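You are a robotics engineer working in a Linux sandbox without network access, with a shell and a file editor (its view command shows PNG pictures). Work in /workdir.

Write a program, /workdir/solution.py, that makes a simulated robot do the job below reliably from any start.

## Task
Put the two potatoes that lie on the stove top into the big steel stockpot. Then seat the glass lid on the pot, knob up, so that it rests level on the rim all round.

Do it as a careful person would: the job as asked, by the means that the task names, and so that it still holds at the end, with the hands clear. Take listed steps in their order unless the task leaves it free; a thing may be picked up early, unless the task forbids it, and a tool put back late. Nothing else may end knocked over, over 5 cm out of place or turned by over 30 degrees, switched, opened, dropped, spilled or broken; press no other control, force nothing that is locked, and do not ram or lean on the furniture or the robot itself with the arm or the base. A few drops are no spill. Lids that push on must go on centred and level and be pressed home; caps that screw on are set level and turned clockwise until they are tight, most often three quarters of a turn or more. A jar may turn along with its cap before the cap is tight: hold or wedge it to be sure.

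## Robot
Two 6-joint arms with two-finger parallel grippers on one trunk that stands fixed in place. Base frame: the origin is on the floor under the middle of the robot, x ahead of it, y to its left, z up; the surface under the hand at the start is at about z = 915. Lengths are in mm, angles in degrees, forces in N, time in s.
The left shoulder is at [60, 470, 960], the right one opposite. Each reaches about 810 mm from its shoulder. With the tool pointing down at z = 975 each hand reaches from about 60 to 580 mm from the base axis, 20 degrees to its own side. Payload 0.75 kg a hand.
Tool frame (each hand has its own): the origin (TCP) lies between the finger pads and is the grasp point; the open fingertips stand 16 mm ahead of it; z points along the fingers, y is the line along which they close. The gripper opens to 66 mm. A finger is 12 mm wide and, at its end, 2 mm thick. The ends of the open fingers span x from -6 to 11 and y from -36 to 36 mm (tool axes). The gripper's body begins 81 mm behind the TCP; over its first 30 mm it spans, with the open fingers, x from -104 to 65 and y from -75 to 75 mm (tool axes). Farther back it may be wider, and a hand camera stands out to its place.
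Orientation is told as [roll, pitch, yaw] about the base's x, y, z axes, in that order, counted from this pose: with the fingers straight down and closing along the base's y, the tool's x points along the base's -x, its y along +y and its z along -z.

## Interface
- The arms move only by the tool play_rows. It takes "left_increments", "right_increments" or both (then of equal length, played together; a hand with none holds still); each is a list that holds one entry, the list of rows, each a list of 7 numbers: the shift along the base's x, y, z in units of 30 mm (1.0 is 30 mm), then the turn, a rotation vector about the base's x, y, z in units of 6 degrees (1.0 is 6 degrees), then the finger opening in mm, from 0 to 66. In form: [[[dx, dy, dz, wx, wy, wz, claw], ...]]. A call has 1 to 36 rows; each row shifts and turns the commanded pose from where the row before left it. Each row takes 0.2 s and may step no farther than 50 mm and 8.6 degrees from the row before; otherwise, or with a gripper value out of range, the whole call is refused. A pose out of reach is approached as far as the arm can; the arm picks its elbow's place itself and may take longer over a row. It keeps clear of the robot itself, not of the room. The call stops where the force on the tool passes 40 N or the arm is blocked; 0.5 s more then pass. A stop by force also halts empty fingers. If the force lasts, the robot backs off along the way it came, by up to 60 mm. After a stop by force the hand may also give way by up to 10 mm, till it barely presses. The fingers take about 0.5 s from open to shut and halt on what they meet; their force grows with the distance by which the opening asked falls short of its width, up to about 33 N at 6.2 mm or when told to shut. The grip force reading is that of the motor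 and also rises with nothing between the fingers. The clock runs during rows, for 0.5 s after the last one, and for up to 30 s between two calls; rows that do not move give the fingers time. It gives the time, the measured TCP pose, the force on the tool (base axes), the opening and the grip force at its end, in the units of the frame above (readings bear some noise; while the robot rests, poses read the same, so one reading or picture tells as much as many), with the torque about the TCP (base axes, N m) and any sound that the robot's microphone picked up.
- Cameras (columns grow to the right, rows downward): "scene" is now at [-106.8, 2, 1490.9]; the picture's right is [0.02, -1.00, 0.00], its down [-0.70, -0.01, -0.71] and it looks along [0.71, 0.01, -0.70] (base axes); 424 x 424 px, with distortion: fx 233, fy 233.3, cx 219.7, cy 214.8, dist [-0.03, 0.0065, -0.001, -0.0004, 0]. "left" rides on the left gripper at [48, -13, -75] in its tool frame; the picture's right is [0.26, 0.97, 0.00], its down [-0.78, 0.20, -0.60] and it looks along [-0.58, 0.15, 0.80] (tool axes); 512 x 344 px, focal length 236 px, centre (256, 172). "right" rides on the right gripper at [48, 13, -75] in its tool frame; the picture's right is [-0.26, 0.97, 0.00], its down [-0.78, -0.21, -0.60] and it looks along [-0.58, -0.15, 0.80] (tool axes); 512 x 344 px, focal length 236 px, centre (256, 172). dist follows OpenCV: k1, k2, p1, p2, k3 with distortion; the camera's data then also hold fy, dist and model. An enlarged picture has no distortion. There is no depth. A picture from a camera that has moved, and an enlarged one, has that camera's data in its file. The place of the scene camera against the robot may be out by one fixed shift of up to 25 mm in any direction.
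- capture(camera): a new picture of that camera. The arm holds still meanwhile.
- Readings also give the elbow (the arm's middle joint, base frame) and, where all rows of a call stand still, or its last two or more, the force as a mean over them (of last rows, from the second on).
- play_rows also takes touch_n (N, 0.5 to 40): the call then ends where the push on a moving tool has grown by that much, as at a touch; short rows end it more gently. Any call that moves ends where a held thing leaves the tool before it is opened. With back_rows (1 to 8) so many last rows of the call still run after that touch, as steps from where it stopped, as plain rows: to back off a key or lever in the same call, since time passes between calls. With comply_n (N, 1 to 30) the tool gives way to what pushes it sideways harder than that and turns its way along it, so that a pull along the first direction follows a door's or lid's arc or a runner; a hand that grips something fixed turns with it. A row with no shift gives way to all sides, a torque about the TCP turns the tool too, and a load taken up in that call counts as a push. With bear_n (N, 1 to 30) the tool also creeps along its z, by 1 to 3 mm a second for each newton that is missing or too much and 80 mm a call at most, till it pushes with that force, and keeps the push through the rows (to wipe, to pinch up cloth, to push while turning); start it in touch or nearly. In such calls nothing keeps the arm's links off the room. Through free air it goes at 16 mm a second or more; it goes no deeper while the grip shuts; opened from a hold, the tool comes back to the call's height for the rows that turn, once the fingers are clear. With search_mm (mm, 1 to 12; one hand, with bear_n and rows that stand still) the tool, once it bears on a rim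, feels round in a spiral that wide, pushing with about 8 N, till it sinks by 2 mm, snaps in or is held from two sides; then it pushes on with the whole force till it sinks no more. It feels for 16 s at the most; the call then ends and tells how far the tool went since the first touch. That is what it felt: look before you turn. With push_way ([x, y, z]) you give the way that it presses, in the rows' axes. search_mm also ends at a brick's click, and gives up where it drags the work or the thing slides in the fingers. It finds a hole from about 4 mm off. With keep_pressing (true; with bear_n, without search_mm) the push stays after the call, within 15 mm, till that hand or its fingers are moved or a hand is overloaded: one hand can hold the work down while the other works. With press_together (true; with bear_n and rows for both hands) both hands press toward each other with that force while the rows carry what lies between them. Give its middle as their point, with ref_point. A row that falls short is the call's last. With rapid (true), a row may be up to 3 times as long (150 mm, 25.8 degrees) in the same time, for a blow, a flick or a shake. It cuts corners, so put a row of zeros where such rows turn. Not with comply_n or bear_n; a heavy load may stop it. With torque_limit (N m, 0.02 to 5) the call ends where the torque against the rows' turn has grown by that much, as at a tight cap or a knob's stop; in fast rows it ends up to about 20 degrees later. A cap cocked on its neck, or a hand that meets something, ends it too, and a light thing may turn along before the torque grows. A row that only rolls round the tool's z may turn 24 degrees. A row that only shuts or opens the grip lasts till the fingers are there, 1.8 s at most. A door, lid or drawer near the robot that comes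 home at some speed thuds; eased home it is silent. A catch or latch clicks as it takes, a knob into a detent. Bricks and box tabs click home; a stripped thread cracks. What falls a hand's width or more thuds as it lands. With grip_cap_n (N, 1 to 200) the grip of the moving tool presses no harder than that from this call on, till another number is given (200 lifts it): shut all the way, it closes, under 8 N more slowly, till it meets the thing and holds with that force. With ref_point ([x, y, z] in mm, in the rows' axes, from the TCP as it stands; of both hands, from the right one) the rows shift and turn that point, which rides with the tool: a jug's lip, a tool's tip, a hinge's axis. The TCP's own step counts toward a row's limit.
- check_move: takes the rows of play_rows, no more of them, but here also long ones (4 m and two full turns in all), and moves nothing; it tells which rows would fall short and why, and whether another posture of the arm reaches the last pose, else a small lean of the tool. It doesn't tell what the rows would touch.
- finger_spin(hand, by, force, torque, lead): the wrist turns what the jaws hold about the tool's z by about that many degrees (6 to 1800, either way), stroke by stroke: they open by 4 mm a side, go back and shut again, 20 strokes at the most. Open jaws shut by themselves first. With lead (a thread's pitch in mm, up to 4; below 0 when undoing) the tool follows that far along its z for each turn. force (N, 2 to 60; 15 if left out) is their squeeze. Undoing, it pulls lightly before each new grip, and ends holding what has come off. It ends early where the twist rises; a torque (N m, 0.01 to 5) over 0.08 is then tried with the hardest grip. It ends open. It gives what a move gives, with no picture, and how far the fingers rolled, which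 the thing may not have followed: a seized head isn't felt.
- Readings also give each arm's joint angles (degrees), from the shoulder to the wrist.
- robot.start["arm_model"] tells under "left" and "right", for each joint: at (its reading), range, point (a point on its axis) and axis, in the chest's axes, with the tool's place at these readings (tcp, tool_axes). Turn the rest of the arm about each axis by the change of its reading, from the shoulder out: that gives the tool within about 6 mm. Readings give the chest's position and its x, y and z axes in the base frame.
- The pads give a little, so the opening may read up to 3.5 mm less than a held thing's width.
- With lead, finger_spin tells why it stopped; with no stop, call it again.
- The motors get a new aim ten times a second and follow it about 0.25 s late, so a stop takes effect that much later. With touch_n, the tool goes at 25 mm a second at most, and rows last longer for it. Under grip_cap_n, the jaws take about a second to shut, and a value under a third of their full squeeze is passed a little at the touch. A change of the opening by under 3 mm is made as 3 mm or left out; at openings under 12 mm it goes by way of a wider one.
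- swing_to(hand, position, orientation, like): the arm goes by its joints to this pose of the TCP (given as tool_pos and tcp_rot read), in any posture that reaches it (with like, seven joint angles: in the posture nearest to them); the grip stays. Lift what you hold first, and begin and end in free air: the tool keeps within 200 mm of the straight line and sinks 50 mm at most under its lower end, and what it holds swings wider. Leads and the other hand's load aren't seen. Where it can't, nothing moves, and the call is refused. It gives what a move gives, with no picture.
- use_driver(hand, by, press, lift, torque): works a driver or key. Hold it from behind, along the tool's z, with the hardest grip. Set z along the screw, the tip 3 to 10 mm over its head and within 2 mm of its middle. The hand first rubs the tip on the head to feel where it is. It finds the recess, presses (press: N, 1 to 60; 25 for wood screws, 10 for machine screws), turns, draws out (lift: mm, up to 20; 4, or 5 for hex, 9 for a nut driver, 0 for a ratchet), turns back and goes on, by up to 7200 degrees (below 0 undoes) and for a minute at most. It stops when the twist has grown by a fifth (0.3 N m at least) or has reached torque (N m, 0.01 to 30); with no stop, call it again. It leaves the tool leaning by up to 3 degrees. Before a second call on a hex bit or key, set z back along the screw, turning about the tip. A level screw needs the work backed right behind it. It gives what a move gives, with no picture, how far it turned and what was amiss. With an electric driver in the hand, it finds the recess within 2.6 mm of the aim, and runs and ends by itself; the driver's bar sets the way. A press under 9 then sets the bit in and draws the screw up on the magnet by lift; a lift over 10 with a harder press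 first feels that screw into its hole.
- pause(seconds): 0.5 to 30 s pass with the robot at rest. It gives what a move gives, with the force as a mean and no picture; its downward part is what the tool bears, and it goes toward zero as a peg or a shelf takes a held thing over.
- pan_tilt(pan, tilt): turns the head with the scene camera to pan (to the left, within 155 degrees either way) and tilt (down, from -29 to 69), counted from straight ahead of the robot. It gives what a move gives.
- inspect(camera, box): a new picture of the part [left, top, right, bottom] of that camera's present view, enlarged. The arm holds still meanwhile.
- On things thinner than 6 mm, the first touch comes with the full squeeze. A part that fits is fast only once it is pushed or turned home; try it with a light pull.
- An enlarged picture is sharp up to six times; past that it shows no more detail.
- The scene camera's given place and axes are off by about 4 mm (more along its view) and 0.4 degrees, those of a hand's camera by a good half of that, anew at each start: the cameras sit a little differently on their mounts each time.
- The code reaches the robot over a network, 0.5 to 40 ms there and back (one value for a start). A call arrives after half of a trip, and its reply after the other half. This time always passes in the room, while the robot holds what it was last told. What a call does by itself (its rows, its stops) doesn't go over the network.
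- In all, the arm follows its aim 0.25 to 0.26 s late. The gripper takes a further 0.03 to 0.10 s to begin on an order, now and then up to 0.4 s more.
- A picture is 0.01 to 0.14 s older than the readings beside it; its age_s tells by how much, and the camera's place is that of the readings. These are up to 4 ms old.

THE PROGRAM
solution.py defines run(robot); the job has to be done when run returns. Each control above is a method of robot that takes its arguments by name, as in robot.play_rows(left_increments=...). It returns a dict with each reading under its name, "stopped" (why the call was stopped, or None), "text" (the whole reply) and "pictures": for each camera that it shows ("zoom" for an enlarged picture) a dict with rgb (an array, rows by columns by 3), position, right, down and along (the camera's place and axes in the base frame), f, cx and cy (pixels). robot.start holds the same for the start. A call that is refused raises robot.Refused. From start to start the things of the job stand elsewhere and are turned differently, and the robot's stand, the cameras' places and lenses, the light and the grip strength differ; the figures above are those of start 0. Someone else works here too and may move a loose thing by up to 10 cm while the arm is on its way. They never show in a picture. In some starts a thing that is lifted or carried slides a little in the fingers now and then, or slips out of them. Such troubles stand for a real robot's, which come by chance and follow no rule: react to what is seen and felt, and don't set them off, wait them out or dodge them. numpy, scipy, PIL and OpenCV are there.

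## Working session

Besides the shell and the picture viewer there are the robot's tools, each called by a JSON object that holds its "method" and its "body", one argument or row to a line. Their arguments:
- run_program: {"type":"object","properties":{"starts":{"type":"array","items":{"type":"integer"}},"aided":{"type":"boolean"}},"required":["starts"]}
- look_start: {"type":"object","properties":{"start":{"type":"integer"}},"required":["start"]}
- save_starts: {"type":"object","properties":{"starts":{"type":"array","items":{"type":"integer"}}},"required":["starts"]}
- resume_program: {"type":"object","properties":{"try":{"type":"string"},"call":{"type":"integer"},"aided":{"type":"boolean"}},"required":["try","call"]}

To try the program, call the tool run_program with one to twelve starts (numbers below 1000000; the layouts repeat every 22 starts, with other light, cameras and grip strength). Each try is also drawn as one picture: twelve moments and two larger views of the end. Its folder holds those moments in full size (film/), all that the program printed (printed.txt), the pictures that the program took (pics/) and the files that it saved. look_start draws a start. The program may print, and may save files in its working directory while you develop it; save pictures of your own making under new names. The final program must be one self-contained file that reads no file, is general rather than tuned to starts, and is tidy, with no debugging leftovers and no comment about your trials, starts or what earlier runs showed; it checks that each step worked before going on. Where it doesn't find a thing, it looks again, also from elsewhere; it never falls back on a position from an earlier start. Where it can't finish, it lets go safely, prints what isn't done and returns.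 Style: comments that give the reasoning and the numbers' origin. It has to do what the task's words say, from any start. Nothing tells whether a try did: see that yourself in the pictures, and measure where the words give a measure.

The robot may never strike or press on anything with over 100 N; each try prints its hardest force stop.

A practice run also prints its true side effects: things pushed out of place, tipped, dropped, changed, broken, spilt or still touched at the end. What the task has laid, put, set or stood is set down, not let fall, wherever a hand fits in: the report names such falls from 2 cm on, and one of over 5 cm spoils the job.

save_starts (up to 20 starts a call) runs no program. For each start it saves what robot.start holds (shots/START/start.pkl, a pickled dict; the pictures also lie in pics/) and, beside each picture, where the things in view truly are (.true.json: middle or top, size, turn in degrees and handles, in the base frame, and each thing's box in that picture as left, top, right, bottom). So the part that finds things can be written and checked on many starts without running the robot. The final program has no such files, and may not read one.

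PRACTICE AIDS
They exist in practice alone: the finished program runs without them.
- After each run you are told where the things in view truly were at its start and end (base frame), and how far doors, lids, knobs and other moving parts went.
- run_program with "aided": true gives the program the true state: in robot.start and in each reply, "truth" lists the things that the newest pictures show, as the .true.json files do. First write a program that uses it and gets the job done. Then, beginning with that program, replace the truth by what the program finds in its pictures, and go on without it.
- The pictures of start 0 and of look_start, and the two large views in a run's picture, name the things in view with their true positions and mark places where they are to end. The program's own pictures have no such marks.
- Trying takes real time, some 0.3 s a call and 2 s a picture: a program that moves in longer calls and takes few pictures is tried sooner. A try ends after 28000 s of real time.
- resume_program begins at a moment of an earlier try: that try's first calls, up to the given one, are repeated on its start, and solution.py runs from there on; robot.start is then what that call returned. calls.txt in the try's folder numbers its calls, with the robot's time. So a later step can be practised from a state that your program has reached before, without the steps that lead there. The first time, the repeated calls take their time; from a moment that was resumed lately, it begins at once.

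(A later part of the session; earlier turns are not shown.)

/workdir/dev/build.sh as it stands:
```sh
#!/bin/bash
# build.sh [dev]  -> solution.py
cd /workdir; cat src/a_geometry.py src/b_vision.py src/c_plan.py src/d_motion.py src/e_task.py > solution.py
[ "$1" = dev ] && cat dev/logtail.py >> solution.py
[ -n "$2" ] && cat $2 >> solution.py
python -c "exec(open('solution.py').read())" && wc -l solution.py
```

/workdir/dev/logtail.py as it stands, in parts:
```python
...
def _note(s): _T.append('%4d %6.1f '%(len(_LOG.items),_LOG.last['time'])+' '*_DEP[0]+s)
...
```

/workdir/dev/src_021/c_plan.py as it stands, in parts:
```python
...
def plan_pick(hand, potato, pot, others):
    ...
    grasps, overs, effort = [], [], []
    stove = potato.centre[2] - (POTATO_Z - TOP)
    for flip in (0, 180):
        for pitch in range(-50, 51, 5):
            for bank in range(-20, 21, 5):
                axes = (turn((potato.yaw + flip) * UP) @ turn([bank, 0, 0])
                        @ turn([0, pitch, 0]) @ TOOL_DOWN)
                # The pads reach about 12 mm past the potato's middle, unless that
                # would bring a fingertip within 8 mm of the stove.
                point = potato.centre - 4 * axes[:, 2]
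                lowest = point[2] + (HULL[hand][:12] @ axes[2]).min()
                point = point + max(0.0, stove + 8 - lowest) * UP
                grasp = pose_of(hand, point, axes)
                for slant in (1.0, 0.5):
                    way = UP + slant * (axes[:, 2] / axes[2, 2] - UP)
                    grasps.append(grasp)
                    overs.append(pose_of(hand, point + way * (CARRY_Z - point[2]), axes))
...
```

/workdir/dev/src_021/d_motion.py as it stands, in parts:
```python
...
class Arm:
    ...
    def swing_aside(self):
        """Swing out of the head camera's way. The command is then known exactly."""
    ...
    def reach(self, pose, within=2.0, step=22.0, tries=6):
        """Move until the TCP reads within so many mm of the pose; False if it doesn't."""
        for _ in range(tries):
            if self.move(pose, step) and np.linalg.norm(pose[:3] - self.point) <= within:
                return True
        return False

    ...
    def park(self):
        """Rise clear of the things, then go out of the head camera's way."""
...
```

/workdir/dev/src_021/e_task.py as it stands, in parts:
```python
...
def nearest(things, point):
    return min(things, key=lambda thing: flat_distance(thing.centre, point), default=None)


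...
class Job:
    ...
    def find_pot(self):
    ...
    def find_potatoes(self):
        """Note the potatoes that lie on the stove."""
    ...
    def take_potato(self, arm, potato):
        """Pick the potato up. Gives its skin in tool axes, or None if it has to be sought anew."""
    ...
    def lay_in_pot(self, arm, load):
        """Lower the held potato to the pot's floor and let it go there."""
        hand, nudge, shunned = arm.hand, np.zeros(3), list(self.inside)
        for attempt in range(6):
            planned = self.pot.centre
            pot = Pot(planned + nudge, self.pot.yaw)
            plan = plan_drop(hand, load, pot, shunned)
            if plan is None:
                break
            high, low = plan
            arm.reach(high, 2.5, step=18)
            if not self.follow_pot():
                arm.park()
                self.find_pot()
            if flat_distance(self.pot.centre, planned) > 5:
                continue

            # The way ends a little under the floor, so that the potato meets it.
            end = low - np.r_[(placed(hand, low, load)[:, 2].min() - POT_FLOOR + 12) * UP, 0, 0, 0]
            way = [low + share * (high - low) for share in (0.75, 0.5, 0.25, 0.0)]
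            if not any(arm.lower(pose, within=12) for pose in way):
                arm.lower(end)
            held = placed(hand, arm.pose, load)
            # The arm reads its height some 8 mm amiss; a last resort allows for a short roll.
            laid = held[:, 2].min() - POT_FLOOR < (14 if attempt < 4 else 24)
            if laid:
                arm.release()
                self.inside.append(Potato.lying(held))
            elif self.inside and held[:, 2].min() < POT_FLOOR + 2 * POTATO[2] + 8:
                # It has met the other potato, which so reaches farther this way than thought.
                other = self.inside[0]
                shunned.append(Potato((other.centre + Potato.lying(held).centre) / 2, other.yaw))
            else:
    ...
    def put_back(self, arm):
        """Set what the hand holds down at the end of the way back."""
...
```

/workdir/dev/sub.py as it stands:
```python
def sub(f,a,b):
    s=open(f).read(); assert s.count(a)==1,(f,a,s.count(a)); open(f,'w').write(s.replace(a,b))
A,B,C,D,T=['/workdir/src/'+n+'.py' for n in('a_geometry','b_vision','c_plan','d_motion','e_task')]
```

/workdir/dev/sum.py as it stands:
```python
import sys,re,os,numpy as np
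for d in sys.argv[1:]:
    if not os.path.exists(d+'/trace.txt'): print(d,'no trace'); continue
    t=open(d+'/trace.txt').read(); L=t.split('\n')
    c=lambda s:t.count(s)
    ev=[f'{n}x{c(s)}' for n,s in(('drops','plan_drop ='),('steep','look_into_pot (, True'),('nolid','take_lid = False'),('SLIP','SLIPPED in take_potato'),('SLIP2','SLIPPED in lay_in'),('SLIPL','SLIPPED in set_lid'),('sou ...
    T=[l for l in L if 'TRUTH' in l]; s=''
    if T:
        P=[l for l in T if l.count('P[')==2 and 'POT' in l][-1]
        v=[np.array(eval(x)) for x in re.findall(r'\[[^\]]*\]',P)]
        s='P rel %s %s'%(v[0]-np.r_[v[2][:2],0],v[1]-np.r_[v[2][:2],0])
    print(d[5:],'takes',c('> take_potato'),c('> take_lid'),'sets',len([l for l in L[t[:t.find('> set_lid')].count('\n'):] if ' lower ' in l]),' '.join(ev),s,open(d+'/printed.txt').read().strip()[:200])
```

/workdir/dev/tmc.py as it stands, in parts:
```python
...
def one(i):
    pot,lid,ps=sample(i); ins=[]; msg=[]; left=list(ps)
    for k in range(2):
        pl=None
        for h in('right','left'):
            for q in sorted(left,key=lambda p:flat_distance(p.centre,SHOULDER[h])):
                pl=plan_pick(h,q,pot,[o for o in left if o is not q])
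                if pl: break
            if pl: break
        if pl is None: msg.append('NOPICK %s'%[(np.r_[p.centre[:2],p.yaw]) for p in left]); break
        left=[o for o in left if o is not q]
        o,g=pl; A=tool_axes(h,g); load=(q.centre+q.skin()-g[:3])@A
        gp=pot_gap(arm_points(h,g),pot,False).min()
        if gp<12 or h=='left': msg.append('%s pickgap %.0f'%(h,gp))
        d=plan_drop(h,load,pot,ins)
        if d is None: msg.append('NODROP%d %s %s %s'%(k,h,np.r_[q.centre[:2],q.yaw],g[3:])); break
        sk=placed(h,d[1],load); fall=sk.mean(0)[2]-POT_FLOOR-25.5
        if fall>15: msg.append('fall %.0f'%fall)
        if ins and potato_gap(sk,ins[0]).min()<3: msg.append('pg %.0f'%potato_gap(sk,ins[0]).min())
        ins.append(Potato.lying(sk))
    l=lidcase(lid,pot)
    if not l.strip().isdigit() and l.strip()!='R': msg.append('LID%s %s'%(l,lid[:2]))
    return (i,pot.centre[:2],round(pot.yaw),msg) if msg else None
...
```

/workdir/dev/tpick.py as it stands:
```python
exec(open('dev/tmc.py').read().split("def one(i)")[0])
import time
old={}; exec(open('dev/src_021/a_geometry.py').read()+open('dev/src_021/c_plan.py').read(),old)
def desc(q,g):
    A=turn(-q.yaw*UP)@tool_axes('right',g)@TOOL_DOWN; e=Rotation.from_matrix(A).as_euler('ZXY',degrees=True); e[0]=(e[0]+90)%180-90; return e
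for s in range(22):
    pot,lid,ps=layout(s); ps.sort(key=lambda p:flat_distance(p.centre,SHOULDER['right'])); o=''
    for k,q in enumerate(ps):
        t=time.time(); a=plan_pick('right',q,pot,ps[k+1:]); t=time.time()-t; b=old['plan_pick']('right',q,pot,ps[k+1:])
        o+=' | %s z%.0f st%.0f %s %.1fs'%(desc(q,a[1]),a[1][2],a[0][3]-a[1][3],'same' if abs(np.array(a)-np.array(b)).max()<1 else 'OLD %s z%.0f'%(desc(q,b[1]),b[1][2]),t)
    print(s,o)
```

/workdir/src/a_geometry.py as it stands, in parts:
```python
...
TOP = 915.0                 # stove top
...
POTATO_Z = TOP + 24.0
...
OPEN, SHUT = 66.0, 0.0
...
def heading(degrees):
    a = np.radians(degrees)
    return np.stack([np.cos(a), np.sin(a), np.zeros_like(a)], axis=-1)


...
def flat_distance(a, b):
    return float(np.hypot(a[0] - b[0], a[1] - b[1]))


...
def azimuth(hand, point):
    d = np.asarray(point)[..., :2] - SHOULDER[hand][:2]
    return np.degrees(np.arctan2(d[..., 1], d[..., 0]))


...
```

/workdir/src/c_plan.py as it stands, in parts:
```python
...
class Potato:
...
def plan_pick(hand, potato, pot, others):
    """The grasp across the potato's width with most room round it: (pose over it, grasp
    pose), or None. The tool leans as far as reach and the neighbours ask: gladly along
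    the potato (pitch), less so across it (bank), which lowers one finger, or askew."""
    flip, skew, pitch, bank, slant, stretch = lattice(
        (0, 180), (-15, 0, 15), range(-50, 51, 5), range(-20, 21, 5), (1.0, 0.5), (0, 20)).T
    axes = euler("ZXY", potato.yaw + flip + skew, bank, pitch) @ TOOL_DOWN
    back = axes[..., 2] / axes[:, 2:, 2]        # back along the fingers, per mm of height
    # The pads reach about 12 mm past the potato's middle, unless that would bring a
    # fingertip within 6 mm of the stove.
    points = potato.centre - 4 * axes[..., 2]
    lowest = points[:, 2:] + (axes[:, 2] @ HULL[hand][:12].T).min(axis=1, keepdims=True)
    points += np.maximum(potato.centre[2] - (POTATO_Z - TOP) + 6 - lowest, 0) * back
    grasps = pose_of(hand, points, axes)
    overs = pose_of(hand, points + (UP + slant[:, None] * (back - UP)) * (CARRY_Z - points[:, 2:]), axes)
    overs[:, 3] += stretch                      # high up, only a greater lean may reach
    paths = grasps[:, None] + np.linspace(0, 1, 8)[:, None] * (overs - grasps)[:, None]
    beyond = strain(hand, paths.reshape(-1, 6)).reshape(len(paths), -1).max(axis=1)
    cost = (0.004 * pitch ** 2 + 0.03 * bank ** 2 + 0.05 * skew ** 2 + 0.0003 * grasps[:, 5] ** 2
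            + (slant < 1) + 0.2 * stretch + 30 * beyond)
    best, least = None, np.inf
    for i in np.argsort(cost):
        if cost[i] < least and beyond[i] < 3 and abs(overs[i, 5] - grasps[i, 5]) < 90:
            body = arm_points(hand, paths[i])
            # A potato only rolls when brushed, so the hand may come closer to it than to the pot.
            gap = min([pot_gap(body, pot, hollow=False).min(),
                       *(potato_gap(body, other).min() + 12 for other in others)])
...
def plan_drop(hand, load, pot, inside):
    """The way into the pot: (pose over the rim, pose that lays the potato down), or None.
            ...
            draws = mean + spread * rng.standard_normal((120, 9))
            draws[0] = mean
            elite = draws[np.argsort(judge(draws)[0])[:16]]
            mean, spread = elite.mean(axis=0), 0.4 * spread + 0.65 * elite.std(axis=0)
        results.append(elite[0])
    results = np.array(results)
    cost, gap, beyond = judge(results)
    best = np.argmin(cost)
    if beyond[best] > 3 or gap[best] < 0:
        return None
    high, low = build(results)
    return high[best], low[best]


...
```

```bash
cd /workdir && python - <<'E'
exec(open('dev/sub.py').read())
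sub(C,"fingertip within 6 mm of the stove","fingertip within 8 mm of the stove")
sub(C,"(POTATO_Z - TOP) + 6 - lowest","(POTATO_Z - TOP) + 8 - lowest")
sub(C,"0.05 * skew ** 2","0.12 * skew ** 2")
sub(C,"""    if beyond[best] > 3 or gap[best] < 0:
        return None
""","""    if beyond[best] > 3 or gap[best] < -8:      # so slight a touch only ends the way early
        return None
""")
E
python dev/tpick.py | grep OLD; sed -i "s/        if gp<12 or h=='left': msg.append('%s pickgap %.0f'%(h,gp))/        e=Rotation.from_matrix(turn(-q.yaw*UP)@A@TOOL_DOWN).as_euler('ZXY',degrees=True); e[0]=(e[0]+90)%180-90\n        if gp<8 or h=='left' or abs(e[0])>1 or abs(e[1])>16: msg.append('%s pickgap %.0f %s st %.0f at %s'%(h,gp,e,o[3]-g[3],np.r_[q.centre[:2],q.yaw]))/" dev/tmc.py; time OMP_NUM_THREADS=1 python dev/tmc.py 0 240
```

```text
1  | [  0.   0. -15.] z943 st-0 same 0.1s | [  0.  -5. -25.] z945 st-2 OLD [  0.  -5. -25.] z945 0.1s
13  | [ 0.  0. -5.] z943 st-0 same 0.1s | [  0.  20. -10.] z952 st-1 OLD [  0.  20. -10.] z952 0.3s
14  | [  0.   0. -10.] z943 st-1 same 0.1s | [  0.  10. -20.] z948 st-0 OLD [  0.  10. -20.] z948 0.1s
21  | [0. 5. 5.] z943 st-0 same 0.1s | [  0.   5. -50.] z945 st-14 OLD [  0.   5. -50.] z945 0.1s
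3 [ 381. -104.] 4 ['right pickgap 65 [ 15.  20. -20.] st -1 at [ 654. -237.  117.]']
4 [591. -69.] -21 ['pg 1']
39 [483. -65.] 90 ['right pickgap 23 [  0.  20. -30.] st 15 at [ 628. -196.   46.]']
43 [ 520. -129.] 90 ['right pickgap 4 [  0.  10. -50.] st 14 at [ 517. -299.  172.]']
50 [553. -27.] 24 ['pg 1']
58 [436. -21.] 90 ['right pickgap 21 [  0. -20.  -5.] st 18 at [ 546. -150.  171.]']
67 [ 462. -118.] -10 ['right pickgap 14 [  0.  20. -20.] st -1 at [ 643. -238.    2.]']
72 [ 565. -134.] 90 ['right pickgap 29 [ 0. 20. 35.] st 15 at [ 540. -328.  139.]']
74 [579. -67.] 8 ['right pickgap 34 [  0.  20. -10.] st -1 at [ 608. -250.  173.]']
76 [558.  -7.] 11 ['right pickgap 4 [  0.  20. -20.] st -0 at [ 637. -163.  163.]']
82 [604. -24.] 90 ['pg 1']
87 [500. -33.] 90 ['right pickgap 3 [  0. -20.   5.] st 19 at [ 596. -169.  167.]']
88 [411. -44.] 9 ['right pickgap 18 [ -0.  20. -30.] st 20 at [ 637. -115.  165.]']
93 [601. -64.] -3 ['right pickgap 34 [ 0. 20. 15.] st -3 at [ 543. -231.  138.]']
94 [419. -32.] -23 ['right pickgap 53 [  0.  20. -20.] st -0 at [ 658. -212.  145.]']
95 [493. -16.] 90 ['NOPICK [array([ 642., -117.,  170.])]']
103 [ 437. -106.] 90 ['right pickgap 22 [  0. -20.   0.] st -0 at [ 326. -239.  119.]']
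105 [516.  -6.] 90 ['right pickgap 33 [ 0. 20.  5.] st 19 at [ 597. -209.  144.]']
109 [493. -26.] -8 ['right pickgap 99 [  0. -20.   0.] st 20 at [ 665. -312.   94.]']
111 [ 398. -113.] 8 ['right pickgap 36 [  0. -20.   0.] st 20 at [ 649. -250.  110.]']
112 [389. -25.] -24 ['NOPICK [array([ 594., -106.,  148.])]']
120 [ 569. -128.] 90 ['right pickgap 30 [  0.  20. -20.] st -2 at [ 660. -339.    6.]']
125 [569. -71.] 90 ['right pickgap 11 [-15. -20. -10.] st 19 at [ 612. -244.  154.]']
138 [500. -33.] 22 ['right pickgap 20 [-15. -15. -50.] st -9 at [ 656. -114.   96.]']
141 [540.  -5.] 90 ['pg 2']
144 [ 554. -127.] 90 ['right pickgap 11 [ 15. -10. -50.] st -0 at [ 595. -294.   15.]']
153 [589. -64.] 90 ['pg 2']
155 [436. -27.] 90 ['right pickgap 6 [  0.  20. -35.] st -3 at [ 523. -176.   34.]']
161 [475. -41.] 90 ['right pickgap 6 [ 0. 20. -5.] st -1 at [ 527. -229.  172.]']
171 [385. -36.] -11 ['right pickgap 33 [ 0. 20. 10.] st 18 at [ 563. -157.  143.]']
179 [585. -13.] -19 ['right pickgap 18 [  0.  20. -25.] st -0 at [ 653. -178.    1.]', 'fall 16', 'pg -0']
185 [414. -65.] 90 ['right pickgap 57 [ 15.  20. -20.] st -1 at [ 643. -186.  128.]']
201 [603. -65.] 5 ['right pickgap 37 [ 0. 20. 10.] st 20 at [ 654. -247.  101.]']
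202 [445. -77.] 9 ['right pickgap 48 [  0.  20. -15.] st -0 at [ 643. -217.  140.]']
222 [452. -44.] 18 ['right pickgap 27 [  0.  20. -10.] st -2 at [ 532. -199.   16.]']
234 [556. -76.] 90 ['right pickgap 28 [ 0. 20. 40.] st 14 at [ 531. -264.  137.]']
237 [ 477. -124.] 90 ['right pickgap 15 [  0.  20. -35.] st -0 at [ 487. -319.  177.]']
real	4m30.104s
user	6m55.713s
sys	1m57.222s
```

```bash
cd /workdir && python - <<'E'
exec(open('dev/sub.py').read())
sub(T,"""        hand, nudge, shunned = arm.hand, np.zeros(3), list(self.inside)
""","""        hand, nudge, shunned, plan = arm.hand, np.zeros(3), list(self.inside), None
""")
sub(T,"""            plan = plan_drop(hand, load, pot, shunned)
            if plan is None:
                break
            high, low = plan
""","""            better = plan_drop(hand, load, pot, shunned)
            plan = better or plan
            if plan is None:
                break
            high, low = plan
""")
sub(T,"""            if flat_distance(self.pot.centre, planned) > 5:
                continue
""","""            if flat_distance(self.pot.centre, planned) > 5:
                plan = None
                continue
""")
sub(T,"(14 if attempt < 4 else 24)","(14 if better and attempt < 4 else 26)")
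E
cat > dev/tail_setup.py <<'E'
# awkward states made by the robot itself before a step, chosen by the pot's true x (aided runs only)
def _push(job,hand,d):
    job.find_pot(); arm=job.arms[hand]; c=job.pot.centre; out=heading(azimuth(hand,c)); lean=62
    p=lambda r,z: np.r_[(c-r*out)[:2],z,lean,0,0]
    arm.claw=SHUT; arm.reach(p(150,1110),10); arm.reach(p(150,985),4,step=14); arm.reach(p(119-d,985),2,step=8); arm.reach(p(150,985),6,step=12)
    arm.reach(p(150,1110),10); arm.claw=OPEN; arm.park(); job.pot=job.pot
def _put(job,near,x,y,yaw):
    job.find_pot(); job.find_potatoes(); arm=job.arms['right']; q=nearest(job.outside,near)
    assert job.take_potato(arm,q) is not None
    job.way_back=plan_pick('right',Potato(np.array([x,y,POTATO_Z]),yaw),job.pot,[o for o in job.outside if o is not q])
    job.put_back(arm); arm.park()
def _do(self):
    x=int(round([t for t in _LOG.start['truth'] if t['name']=='stockpot'][0]['centre'][0])); S=SETUP.get(x,[]); _note('SCENARIO %s'%S)
    for arm in self.arms.values(): arm.swing_aside()
    for k,step in enumerate((self.fill_pot,self.seat_lid)):
        for s in S:
            if s[0]==k: s[1](self,*s[2:]); _note('SETUP DONE')
        step(); self.to_do.pop(0)
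Job.do=_do
SETUP={536:[(0,_put,(617,-269),662,-312,104)], 569:[(0,_put,(660,-302),654,-237,117),(0,_push,'right',22)],
 593:[(0,_push,'right',20)], 594:[(0,_push,'right',30)], 530:[(0,_put,(489,-255),527,-213,172)], 416:[(0,_put,(464,-266),526,-160,171)],
 391:[(0,_put,(427,-257),563,-140,143)], 543:[(1,_push,'left',48)], 539:[(1,_push,'left',48)]}
E
dev/build.sh dev dev/tail_setup.py
```

```text
1430 solution.py
```

{"method": "run_program", "body": {
  "starts": [10,6,1,3,12,21,17,13,8],
  "aided": true
}}

```text
start 10: the program ran to its end; ended at 239 s after 207 calls; force stops 0; side effects: none; picture: runs/022_start10/film.png
truly, at the start (base frame, mm): potato middle [617.0, -269.0, 936.0], turned 39.0 degrees; stockpot middle [536.0, -45.0, 978.0], turned -173.0 degrees; potato middle [501.0, -295.0, 939.0], turned 83.0 degrees; stockpot lid middle [627.0, 261.0, 940.0], turned 89.0 degrees; oven mitt middle [630.0, -465.0, 943.0]
truly, at the end (base frame, mm): stockpot middle [539.0, -38.0, 978.0], turned -173.0 degrees; stockpot lid middle [539.0, -37.0, 1065.0], turned 60.0 degrees; oven mitt middle [630.0, -465.0, 943.0]
truly, parts that move: vent fan button slides from 0 (shut) to 3 (open) mm: -0 at the start, -0 to -0 on the way, -0 at the end; cooktop light button slides from 0 (shut) to 3 (open) mm: -0 at the start, -0 to -0 on the way, -0 at the end; front right burner knob turns from 0 (shut) to 270 (open) degrees: 0 at the start, 0 to 0 on the way, 0 at the end; back right burner knob turns from 0 (shut) to 270 (open) degrees: 0 at the start, 0 to 0 on the way, 0 at the end; oven knob turns from 0 (shut) to 300 (open) degrees: 0 at the start, 0 to 0 on the way, 0 at the end; oven door turns from 0 (shut) to 88 (open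) degrees: -0 at the start, -0 to -0 on the way, -0 at the end; front left burner knob turns from 0 (shut) to 270 (open) degrees: 0 at the start, 0 to 0 on the way, 0 at the end; back left burner knob turns from 0 (shut) to 270 (open) degrees: 0 at the start, 0 to 0 on the way, 0 at the end

start 6: the program ran to its end; ended at 550 s after 520 calls; force stops 28, the hardest at 40 N; side effects: none; picture: runs/022_start6/film.png
truly, at the start (base frame, mm): potato middle [660.0, -302.0, 936.0], turned 47.0 degrees; stockpot middle [569.0, -30.0, 978.0], turned 90.0 degrees; potato middle [485.0, -268.0, 939.0], turned 150.0 degrees; stockpot lid middle [570.0, 266.0, 940.0], turned 104.0 degrees; oven mitt middle [630.0, -465.0, 943.0]
truly, at the end (base frame, mm): stockpot middle [585.0, -6.0, 978.0], turned 88.0 degrees; stockpot lid middle [583.0, -7.0, 1065.0], turned 71.0 degrees; oven mitt middle [630.0, -465.0, 943.0]
truly, parts that move: vent fan button slides from 0 (shut) to 3 (open) mm: -0 at the start, -0 to -0 on the way, -0 at the end; cooktop light button slides from 0 (shut) to 3 (open) mm: -0 at the start, -0 to -0 on the way, -0 at the end; front right burner knob turns from 0 (shut) to 270 (open) degrees: 0 at the start, 0 to 0 on the way, 0 at the end; microwave stop button slides from 0 (shut) to 3 (open) mm: -0 at the start, -0 to -0 on the way, -0 at the end; back right burner knob turns from 0 (shut) to 270 (open) degrees: 0 at the start, 0 to 0 on the way, 0 at the end; microwave start button slides from 0 (shut) to 3 (open) mm: -0 at the start, -0 to -0 on the way, -0 at the end; oven knob turns from 0 (shut) to 300 (open) degrees: 0 at the start, 0 to 0 on the way, 0 at the end; oven door turns from 0 (shut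) to 88 (open) degrees: -0 at the start, -0 to -0 on the way, -0 at the end

start 1: the program ran to its end; ended at 231 s after 215 calls; force stops 5, the hardest at 40 N; side effects: none; picture: runs/022_start1/film.png
truly, at the start (base frame, mm): potato middle [590.0, -261.0, 936.0], turned -98.0 degrees; stockpot middle [593.0, -43.0, 978.0], turned -1.0 degrees; potato middle [377.0, -157.0, 939.0], turned -151.0 degrees; stockpot lid middle [458.0, 262.0, 940.0], turned 153.0 degrees; oven mitt middle [530.0, -465.0, 943.0]; vent fan button middle [587.0, -315.0, 1432.0], slid to -0.0 (shut 0.0, open 3.0); utensil unit top drawer middle [550.0, 579.0, 805.0], slid to 0.0 (shut 0.0, open 400.0)
truly, at the end (base frame, mm): stockpot middle [609.0, -32.0, 978.0], turned -2.0 degrees; stockpot lid middle [609.0, -33.0, 1065.0], turned 132.0 degrees; oven mitt middle [530.0, -465.0, 943.0]; vent fan button middle [587.0, -315.0, 1432.0], slid to -0.0 (shut 0.0, open 3.0)
truly, parts that move: vent fan button slides from 0 (shut) to 3 (open) mm: -0 at the start, -0 to -0 on the way, -0 at the end; utensil unit top drawer slides from 0 (shut) to 400 (open) mm: 0 at the start, 0 to 0 on the way, 0 at the end; cooktop light button slides from 0 (shut) to 3 (open) mm: -0 at the start, -0 to -0 on the way, -0 at the end; oven knob turns from 0 (shut) to 300 (open) degrees: 0 at the start, 0 to 0 on the way, 0 at the end; back right burner knob turns from 0 (shut) to 270 (open) degrees: 0 at the start, 0 to 0 on the way, 0 at the end; microwave start button slides from 0 (shut) to 3 (open) mm: -0 at the start, -0 to -0 on the way, -0 at the end; front right burner knob turns from 0 (shut) to 270 (open) degrees: 0 at the start, 0 to 0 on the way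, 0 at the end; oven door turns from 0 (shut) to 88 (open) degrees: -0 at the start, -0 to -0 on the way, -0 at the end

start 3: the program ran to its end; ended at 537 s after 504 calls; force stops 5, the hardest at 40 N; side effects: none; picture: runs/022_start3/film.png
truly, at the start (base frame, mm): potato middle [412.0, -304.0, 936.0], turned -103.0 degrees; stockpot middle [594.0, -50.0, 978.0], turned 176.0 degrees; potato middle [305.0, -229.0, 939.0], turned -120.0 degrees; stockpot lid middle [524.0, 208.0, 940.0], turned -172.0 degrees; cooktop light button middle [537.0, -303.0, 1432.0], slid to -0.0 (shut 0.0, open 3.0); vent fan button middle [537.0, -365.0, 1432.0], slid to -0.0 (shut 0.0, open 3.0); microwave start button middle [537.0, -303.0, 1497.0], slid to -0.0 (shut 0.0, open 3.0); microwave stop button middle [537.0, -365.0, 1497.0], slid to -0.0 (shut 0.0, open 3.0); utensil unit top drawer middle [500.0, 529.0, 805.0], slid to 0.0 (shut 0.0, open 400.0)
truly, at the end (base frame, mm): stockpot middle [606.0, -34.0, 978.0], turned 173.0 degrees; stockpot lid middle [574.0, -3.0, 1065.0], turned 179.0 degrees; oven mitt middle [480.0, -515.0, 943.0]; vent fan button middle [537.0, -365.0, 1432.0], slid to -0.0 (shut 0.0, open 3.0); cooktop light button middle [537.0, -303.0, 1432.0], slid to -0.0 (shut 0.0, open 3.0); microwave stop button middle [537.0, -365.0, 1497.0], slid to -0.0 (shut 0.0, open 3.0); utensil unit top drawer middle [500.0, 529.0, 805.0], slid to 0.0 (shut 0.0, open 400.0)
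truly, parts that move: cooktop light button slides from 0 (shut) to 3 (open) mm: -0 at the start, -0 to -0 on the way, -0 at the end; vent fan button slides from 0 (shut) to 3 (open) mm: -0 at the start, -0 to -0 on the way, -0 at the end; microwave start button slides from 0 (shut) to 3 (open) mm: -0 at the start, -0 to -0 on the way, -0 at the end; microwave stop button slides from 0 (shut) to 3 (open) mm: -0 at the start, -0 to -0 on the way, -0 at the end; utensil unit top drawer slides from 0 (shut) to 400 (open) mm: 0 at the start, 0 to 0 on the way, 0 at the end; oven knob turns from 0 (shut) to 300 (open) degrees: 0 at the start, 0 to 0 on the way, 0 at the end; back right burner knob turns from 0 (shut) to 270 (open) degrees: 0 at the start, 0 to 0 on the way, 0 at the end; front right burner knob turns from 0 (shut) to 270 (open) degrees: 0 at the start, 0 to 0 on the way, 0 at the end
Not done: seat the lid (the lid won't stay in the middle of the rim).

start 12: the program ran to its end; ended at 215 s after 186 calls; force stops 0; side effects: none; picture: runs/022_start12/film.png
truly, at the start (base frame, mm): potato middle [489.0, -255.0, 936.0], turned -79.0 degrees; stockpot middle [530.0, -30.0, 978.0], turned 90.0 degrees; potato middle [344.0, -206.0, 939.0], turned -67.0 degrees; stockpot lid middle [443.0, 263.0, 940.0], turned 82.0 degrees; oven mitt middle [480.0, -465.0, 943.0]; vent fan button middle [537.0, -315.0, 1432.0], slid to -0.0 (shut 0.0, open 3.0); utensil unit top drawer middle [500.0, 579.0, 805.0], slid to 0.0 (shut 0.0, open 400.0); cooktop light button middle [537.0, -253.0, 1432.0], slid to -0.0 (shut 0.0, open 3.0); microwave stop button middle [537.0, -315.0, 1497.0], slid to -0.0 (shut 0.0, open 3.0)
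truly, at the end (base frame, mm): stockpot middle [532.0, -30.0, 978.0], turned 90.0 degrees; stockpot lid middle [532.0, -30.0, 1065.0], turned 60.0 degrees; oven mitt middle [480.0, -465.0, 943.0]; vent fan button middle [537.0, -315.0, 1432.0], slid to -0.0 (shut 0.0, open 3.0); cooktop light button middle [537.0, -253.0, 1432.0], slid to -0.0 (shut 0.0, open 3.0); microwave stop button middle [537.0, -315.0, 1497.0], slid to -0.0 (shut 0.0, open 3.0)
truly, parts that move: vent fan button slides from 0 (shut) to 3 (open) mm: -0 at the start, -0 to -0 on the way, -0 at the end; utensil unit top drawer slides from 0 (shut) to 400 (open) mm: 0 at the start, 0 to 0 on the way, 0 at the end; cooktop light button slides from 0 (shut) to 3 (open) mm: -0 at the start, -0 to -0 on the way, -0 at the end; microwave stop button slides from 0 (shut) to 3 (open) mm: -0 at the start, -0 to -0 on the way, -0 at the end; front right burner knob turns from 0 (shut) to 270 (open) degrees: 0 at the start, 0 to 0 on the way, 0 at the end; back right burner knob turns from 0 (shut) to 270 (open) degrees: 0 at the start, 0 to 0 on the way, 0 at the end; oven knob turns from 0 (shut) to 300 (open) degrees: 0 at the start, 0 to 0 on the way, 0 at the end; microwave start button slides from 0 (shut) to 3 (open) mm: -0 at the start, -0 to -0 on the way, -0 at the end

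start 21: the program ran to its end; ended at 180 s after 151 calls; force stops 0; side effects: none; picture: runs/022_start21/film.png
truly, at the start (base frame, mm): potato middle [573.0, -104.0, 936.0], turned 85.0 degrees; stockpot middle [416.0, -30.0, 978.0], turned 90.0 degrees; potato middle [464.0, -266.0, 939.0], turned 132.0 degrees; stockpot lid middle [397.0, 242.0, 940.0], turned -178.0 degrees; oven mitt middle [530.0, -465.0, 943.0]; vent fan button middle [587.0, -315.0, 1432.0], slid to -0.0 (shut 0.0, open 3.0); utensil unit top drawer middle [550.0, 579.0, 805.0], slid to 0.0 (shut 0.0, open 400.0)
truly, at the end (base frame, mm): stockpot middle [416.0, -30.0, 978.0], turned 90.0 degrees; stockpot lid middle [416.0, -28.0, 1065.0], turned 162.0 degrees; oven mitt middle [530.0, -465.0, 943.0]; vent fan button middle [587.0, -315.0, 1432.0], slid to -0.0 (shut 0.0, open 3.0)
truly, parts that move: vent fan button slides from 0 (shut) to 3 (open) mm: -0 at the start, -0 to -0 on the way, -0 at the end; utensil unit top drawer slides from 0 (shut) to 400 (open) mm: 0 at the start, 0 to 0 on the way, 0 at the end; cooktop light button slides from 0 (shut) to 3 (open) mm: -0 at the start, -0 to -0 on the way, -0 at the end; front right burner knob turns from 0 (shut) to 270 (open) degrees: 0 at the start, 0 to 0 on the way, 0 at the end; back right burner knob turns from 0 (shut) to 270 (open) degrees: 0 at the start, 0 to 0 on the way, 0 at the end; oven knob turns from 0 (shut) to 300 (open) degrees: 0 at the start, 0 to 0 on the way, 0 at the end; oven door turns from 0 (shut) to 88 (open) degrees: -0 at the start, -0 to -0 on the way, -0 at the end

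start 17: the program ran to its end; ended at 176 s after 152 calls; force stops 0; side effects: none; picture: runs/022_start17/film.png
truly, at the start (base frame, mm): potato middle [427.0, -257.0, 936.0], turned -118.0 degrees; stockpot middle [391.0, -10.0, 978.0], turned 176.0 degrees; potato middle [311.0, -265.0, 939.0], turned -102.0 degrees; stockpot lid middle [454.0, 243.0, 940.0], turned 3.0 degrees; oven mitt middle [480.0, -465.0, 943.0]; vent fan button middle [537.0, -315.0, 1432.0], slid to -0.0 (shut 0.0, open 3.0); utensil unit top drawer middle [500.0, 579.0, 805.0], slid to 0.0 (shut 0.0, open 400.0); cooktop light button middle [537.0, -253.0, 1432.0], slid to -0.0 (shut 0.0, open 3.0)
truly, at the end (base frame, mm): stockpot middle [391.0, -9.0, 978.0], turned 176.0 degrees; stockpot lid middle [391.0, -8.0, 1065.0], turned -21.0 degrees; oven mitt middle [480.0, -465.0, 943.0]; vent fan button middle [537.0, -315.0, 1432.0], slid to -0.0 (shut 0.0, open 3.0); cooktop light button middle [537.0, -253.0, 1432.0], slid to -0.0 (shut 0.0, open 3.0)
truly, parts that move: vent fan button slides from 0 (shut) to 3 (open) mm: -0 at the start, -0 to -0 on the way, -0 at the end; utensil unit top drawer slides from 0 (shut) to 400 (open) mm: 0 at the start, 0 to 0 on the way, 0 at the end; cooktop light button slides from 0 (shut) to 3 (open) mm: -0 at the start, -0 to -0 on the way, -0 at the end; front right burner knob turns from 0 (shut) to 270 (open) degrees: 0 at the start, 0 to 0 on the way, 0 at the end; back right burner knob turns from 0 (shut) to 270 (open) degrees: 0 at the start, 0 to 0 on the way, 0 at the end; oven knob turns from 0 (shut) to 300 (open) degrees: 0 at the start, 0 to 0 on the way, 0 at the end; oven door turns from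 0 (shut) to 88 (open) degrees: -0 at the start, -0 to -0 on the way, -0 at the end; back left burner knob turns from 0 (shut) to 270 (open) degrees: 0 at the start, 0 to 0 on the way, 0 at the end

start 13: the program ran to its end; ended at 226 s after 212 calls; force stops 0; side effects: none; picture: runs/022_start13/film.png
truly, at the start (base frame, mm): potato middle [600.0, -278.0, 936.0], turned -2.0 degrees; stockpot middle [543.0, -80.0, 978.0], turned 90.0 degrees; potato middle [544.0, -363.0, 939.0], turned -3.0 degrees; stockpot lid middle [591.0, 220.0, 940.0], turned -162.0 degrees; oven mitt middle [530.0, -515.0, 943.0]; vent fan button middle [587.0, -365.0, 1432.0], slid to -0.0 (shut 0.0, open 3.0); cooktop light button middle [587.0, -303.0, 1432.0], slid to -0.0 (shut 0.0, open 3.0); utensil unit top drawer middle [550.0, 529.0, 805.0], slid to 0.0 (shut 0.0, open 400.0)
truly, at the end (base frame, mm): stockpot middle [574.0, -119.0, 978.0], turned 99.0 degrees; stockpot lid middle [574.0, -119.0, 1065.0], turned 153.0 degrees; oven mitt middle [530.0, -515.0, 943.0]; vent fan button middle [587.0, -365.0, 1432.0], slid to -0.0 (shut 0.0, open 3.0); cooktop light button middle [587.0, -303.0, 1432.0], slid to -0.0 (shut 0.0, open 3.0)
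truly, parts that move: vent fan button slides from 0 (shut) to 3 (open) mm: -0 at the start, -0 to -0 on the way, -0 at the end; cooktop light button slides from 0 (shut) to 3 (open) mm: -0 at the start, -0 to -0 on the way, -0 at the end; utensil unit top drawer slides from 0 (shut) to 400 (open) mm: 0 at the start, 0 to 0 on the way, 0 at the end; front right burner knob turns from 0 (shut) to 270 (open) degrees: 0 at the start, 0 to 0 on the way, 0 at the end; back right burner knob turns from 0 (shut) to 270 (open) degrees: 0 at the start, 0 to 0 on the way, 0 at the end; microwave stop button slides from 0 (shut) to 3 (open) mm: -0 at the start, -0 to -0 on the way, -0 at the end; microwave start button slides from 0 (shut) to 3 (open) mm: -0 at the start, -0 to -0 on the way, -0 at the end; oven knob turns from 0 (shut) to 300 (open) degrees: 0 at the start, 0 to 0 on the way, 0 at the end

start 8: the program ran to its end; ended at 187 s after 163 calls; force stops 0; side effects: stockpot was pushed out of place; picture: runs/022_start8/film.png
truly, at the start (base frame, mm): potato middle [568.0, -278.0, 936.0], turned -2.0 degrees; stockpot middle [539.0, -76.0, 978.0], turned -8.0 degrees; potato middle [393.0, -347.0, 939.0], turned -11.0 degrees; stockpot lid middle [509.0, 197.0, 940.0], turned -177.0 degrees; oven mitt middle [480.0, -515.0, 943.0]; vent fan button middle [537.0, -365.0, 1432.0], slid to -0.0 (shut 0.0, open 3.0); cooktop light button middle [537.0, -303.0, 1432.0], slid to -0.0 (shut 0.0, open 3.0); utensil unit top drawer middle [500.0, 529.0, 805.0], slid to 0.0 (shut 0.0, open 400.0); microwave stop button middle [537.0, -365.0, 1497.0], slid to -0.0 (shut 0.0, open 3.0); microwave start button middle [537.0, -303.0, 1497.0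], slid to -0.0 (shut 0.0, open 3.0)
truly, at the end (base frame, mm): stockpot middle [577.0, -111.0, 978.0], turned -11.0 degrees; stockpot lid middle [578.0, -112.0, 1065.0], turned 146.0 degrees; oven mitt middle [480.0, -515.0, 943.0]; vent fan button middle [537.0, -365.0, 1432.0], slid to -0.0 (shut 0.0, open 3.0); cooktop light button middle [537.0, -303.0, 1432.0], slid to -0.0 (shut 0.0, open 3.0); microwave stop button middle [537.0, -365.0, 1497.0], slid to -0.0 (shut 0.0, open 3.0); microwave start button middle [537.0, -303.0, 1497.0], slid to -0.0 (shut 0.0, open 3.0)
truly, parts that move: vent fan button slides from 0 (shut) to 3 (open) mm: -0 at the start, -0 to -0 on the way, -0 at the end; cooktop light button slides from 0 (shut) to 3 (open) mm: -0 at the start, -0 to -0 on the way, -0 at the end; utensil unit top drawer slides from 0 (shut) to 400 (open) mm: 0 at the start, 0 to 0 on the way, 0 at the end; microwave stop button slides from 0 (shut) to 3 (open) mm: -0 at the start, -0 to -0 on the way, -0 at the end; microwave start button slides from 0 (shut) to 3 (open) mm: -0 at the start, -0 to -0 on the way, -0 at the end; front right burner knob turns from 0 (shut) to 270 (open) degrees: 0 at the start, 0 to 0 on the way, 0 at the end; back right burner knob turns from 0 (shut) to 270 (open) degrees: 0 at the start, 0 to 0 on the way, 0 at the end; oven knob turns from 0 (shut) to 300 (open) degrees: 0 at the start, 0 to 0 on the way, 0 at the end
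```

```bash
cd /workdir; python dev/sum.py runs/022_* | cut -c1-200; awk '/> find_lid/{f=1} f' runs/022_start3/trace.txt | grep -E "plan_lid|> take_lid|> set_lid|take_lid =|TRUTH|align|relay|grip " | cut -c1-150 | sed 's/P\[[^]]*\] //g' | head -40
```

```text
022_start1 takes 2 3 sets 5 dropsx2 stopx5 handonx1 putbackx1 P rel [ 18  72 944] [ 51  17 941] 
022_start10 takes 4 2 sets 3 dropsx2 SLIPx1 stopx1 putbackx1 P rel [ 62  -3 944] [-37  -9 941] 
022_start12 takes 3 2 sets 3 dropsx2 putbackx1 P rel [  2  71 944] [ 58 -18 941] 
022_start13 takes 2 2 sets 4 dropsx2 handonx1 putbackx1 P rel [-16  58 944] [ 56  26 941] 
022_start17 takes 3 1 sets 2 dropsx2 putbackx1 P rel [ 58  10 945] [ -1  56 942] 
022_start21 takes 3 1 sets 2 dropsx2 putbackx1 P rel [ 58  -9 945] [ 10  43 941] 
022_start3 takes 2 14 sets 14 dropsx2 stopx5 letgox1 P rel [ 67  12 944] [ 13  39 940] Not done: seat the lid (the lid won't stay in the middle of the rim).
022_start6 takes 3 12 sets 12 dropsx2 stopx28 putbackx1 P rel [ 69 -10 944] [ 12  41 940] 
022_start8 takes 2 2 sets 3 dropsx2 handonx1 putbackx1 P rel [  7  59 944] [ 56   8 941] 
 100  116.7 plan_lid = (left, 50.00, 72.00)
 100  116.7 > take_lid (, left, [525.6 210.1 915. ], 50.00)
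 112  130.9  grip True 40.8
 112  130.9  align (, [ 2.  17.4 45.9])= None
 112  130.9 take_lid = True
 112  130.9 > set_lid (, left, 50.00, 915.00)
 118  139.4       TRUTH POT[606, -34, 978] LID[559, 17, 1089]t1
 125  145.3      TRUTH POT[606, -34, 978] LID[556, 21, 1065]
 130  154.1      TRUTH POT[606, -34, 978] LID[556, 22, 1065]
 132  154.1 plan_lid = (left, 60.00, 44.00)
 132  154.1 > take_lid (, left, [ 560.6   41.5 1040. ], 60.00)
 144  167.4  grip True 40.8
 144  167.4  align (, [ 0.9 -1.2 47.3])= None
 144  167.4 take_lid = True
 144  167.4 > set_lid (, left, 60.00, 1040.00)
 148  170.5       TRUTH POT[606, -34, 978] LID[577, -2, 1090]t1
 154  175.1      TRUTH POT[606, -34, 978] LID[573, 0, 1065]t1
 162  185.1 plan_lid = (left, 60.00, 46.00)
 162  185.1 > take_lid (, left, [ 578.    19.2 1040. ], 60.00)
 177  200.1  grip True 40.8
 177  200.1  align (, [ 0.1 -0.  48.7])= None
 177  200.1 take_lid = True
 177  200.1 > set_lid (, left, 60.00, 1040.00)
 178  200.1       TRUTH POT[606, -34, 978] LID[573, 1, 1065]
 186  206.8      TRUTH POT[606, -34, 978] LID[572, -1, 1065]
 191  216.1      TRUTH POT[606, -34, 978] LID[572, 0, 1065]
 193  216.1 plan_lid = (left, 60.00, 46.00)
 193  216.1 > take_lid (, left, [ 577.1   18.4 1040. ], 60.00)
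 211  232.7  grip True 40.8
 211  232.7  align (, [-0.3 -1.2 48.8])= None
 211  232.7 take_lid = True
 211  232.7 > set_lid (, left, 60.00, 1040.00)
 212  232.7       TRUTH POT[606, -34, 978] LID[573, 1, 1065]
 218  237.5      TRUTH POT[606, -34, 978] LID[572, -2, 1065]
 224  245.8 plan_lid = (left, 60.00, 48.00)
 224  245.8 > take_lid (, left, [ 577.8   15.7 1040. ], 60.00)
 237  259.7  grip True 40.5
 237  259.7  align (, [-0.4  0.4 47.8])= None
 237  259.7 take_lid = True
 237  259.7 > set_lid (, left, 60.00, 1040.00)
```

```bash
cd /workdir && grep -E "SETUP|plan_lid|> take_|> set_lid|take_lid =|take_potato = N|TRUTH|relay|grip |plan_drop|put_back|lower.*True" runs/022_start6/trace.txt | cut -c1-150 | sed 's/LID\[570, 266, 940\]//g' | head -70
```

```text
   6    2.1      TRUTH P[485, -268, 939] P[660, -302, 936] POT[569, -30, 978] 
   8    2.1 > take_potato (, right, Potato([ 651. -313.  939.] 44 0.76))
  24   17.2  grip True 55.0
  25   20.4 > put_back (, right)
  35   40.9 SETUP DONE
  36   40.9      TRUTH P[485, -268, 939] P[658, -248, 936] POT[569, -30, 978] 
  48   62.5 SETUP DONE
  49   62.5      TRUTH P[485, -268, 939] P[658, -248, 936] POT[584, -6, 978] 
  51   62.5 > take_potato (, right, Potato([ 497.5 -269.5  939. ] -36 0.80))
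  63   74.6  grip True 50.0
  64   77.5  plan_drop = ([ 621.3   -9.2 1097.7   64.    -7.4   37. ], [635.9  -3.6 960.3  52.1  -7.4  37. ])
  71   90.0       TRUTH P[625, -29, 1084] P[658, -248, 936] POT[584, -6, 978] 
  78   98.5  lower r [635.9  -3.6 939.7  52.1  -7.4  37. ] -> True off [ 2.3  2.  21.9] op 44.4
  87  109.8       TRUTH P[654, -16, 944] P[658, -248, 936] POT[585, -6, 978] 
  91  113.2 > take_potato (, right, Potato([ 655.5 -249.   939. ] 93 0.79))
 107  130.9      TRUTH P[654, -16, 944] P[661, -247, 936] POT[585, -6, 978] 
 108  132.3  grip True 54.3
 111  137.0  plan_drop = ([ 578.1   26.2 1101.9   59.8    4.1  -18.1], [596.6  21.9 970.5  48.9   4.1 -18.1])
 118  150.2       TRUTH P[654, -16, 944] P[586, 31, 1072] POT[585, -6, 978] 
 125  158.0  lower r [596.6  21.9 943.9  48.9   4.1 -18.1] -> True off [ 1.4  2.2 19. ] op 53.5
 136  169.5       TRUTH P[654, -16, 944] P[597, 35, 940] POT[585, -6, 978] 
 143  173.4 plan_lid = (left, 52.00, 30.00)
 143  173.4 > take_lid (, left, [574.9 273.5 915. ], 52.00)
 155  187.1  grip True 39.9
 155  187.1 take_lid = True
 155  187.1 > set_lid (, left, 52.00, 915.00)
 161  196.1       TRUTH P[654, -16, 944] P[597, 35, 940] POT[585, -6, 978] LID[548, 20, 1089]t1
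 166  200.8  lower l [ 545.    21.4 1068.3   52.     0.     0. ] -> True off [-0.7  0.4  8.4] op 39.8
 167  200.8      TRUTH P[655, -16, 944] P[597, 35, 940] POT[585, -6, 978] LID[547, 23, 1065]
 176  211.4 plan_lid = (right, 60.00, 0.00)
 176  211.4 > take_lid (, right, [ 546.    15.7 1040. ], 60.00)
 197  230.0  grip True 39.6
 197  230.0 take_lid = True
 197  230.0 > set_lid (, right, 60.00, 1040.00)
 210  240.6       TRUTH P[655, -16, 944] P[597, 35, 940] POT[585, -6, 978] LID[570, -20, 1093]t5
 220  249.8  lower r [ 570.7  -10.9 1083.5   60.     0.     0. ] -> True off [2.  0.2 9.3] op 37.7
 221  249.8      TRUTH P[655, -16, 944] P[597, 35, 940] POT[585, -6, 978] LID[571, -20, 1065]
 228  258.6 plan_lid = (right, 60.00, 18.00)
 228  258.6 > take_lid (, right, [ 571.5  -12.7 1040. ], 60.00)
 240  271.1  grip True 39.2
 240  271.1 take_lid = True
 240  271.1 > set_lid (, right, 60.00, 1040.00)
 241  271.1       TRUTH P[655, -16, 944] P[597, 35, 940] POT[585, -6, 978] LID[572, -21, 1065]
 249  278.2  lower r [ 571.4  -10.4 1083.7   60.     0.     0. ] -> True off [-1.2  0.5  8.8] op 39.1
 250  278.2      TRUTH P[655, -16, 944] P[597, 35, 940] POT[585, -6, 978] LID[572, -17, 1065]
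 258  287.8 plan_lid = (left, 60.00, 0.00)
 258  287.8 > take_lid (, left, [ 571.   -10.4 1040. ], 60.00)
 271  301.5  grip True 39.6
 271  301.5 take_lid = True
 271  301.5 > set_lid (, left, 60.00, 1040.00)
 279  307.7       TRUTH P[655, -16, 944] P[597, 35, 940] POT[585, -6, 978] LID[567, 9, 1094]t3
 283  312.2  lower l [ 565.8    5.2 1068.5   60.     0.     0. ] -> True off [-2.2  3.1  8. ] op 39.2
 284  312.2      TRUTH P[655, -16, 944] P[597, 35, 940] POT[585, -6, 978] LID[565, 14, 1065]
 290  322.1      TRUTH P[655, -16, 944] P[597, 35, 940] POT[585, -6, 978] LID[565, 13, 1065]
 292  322.1 plan_lid = (right, 60.00, 0.00)
 292  322.1 > take_lid (, right, [ 564.1    8.6 1040. ], 60.00)
 308  336.9  grip True 40.5
 308  336.9 take_lid = True
 308  336.9 > set_lid (, right, 60.00, 1040.00)
 320  348.7       TRUTH P[655, -16, 944] P[597, 35, 940] POT[585, -6, 978] LID[575, -17, 1096]t2
 324  352.9  lower r [ 571.2  -10.1 1084.5   60.     0.     0. ] -> True off [-0.7 -0.6  8.7] op 40.3
 325  352.9      TRUTH P[655, -16, 944] P[597, 35, 940] POT[585, -6, 978] LID[574, -16, 1065]
 332  361.9 plan_lid = (right, 60.00, 16.00)
 332  361.9 > take_lid (, right, [ 573.    -9.4 1040. ], 60.00)
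 342  372.6  grip True 38.9
 342  372.6 take_lid = True
 342  372.6 > set_lid (, right, 60.00, 1040.00)
 343  372.6       TRUTH P[655, -16, 944] P[597, 35, 940] POT[585, -6, 978] LID[575, -17, 1065]
 348  377.1  lower r [ 571.   -11.  1082.3   60.     0.     0. ] -> True off [-0.7 -1.   8.9] op 38.9
 349  377.1      TRUTH P[655, -16, 944] P[597, 35, 940] POT[585, -6, 978] LID[572, -19, 1065]
```

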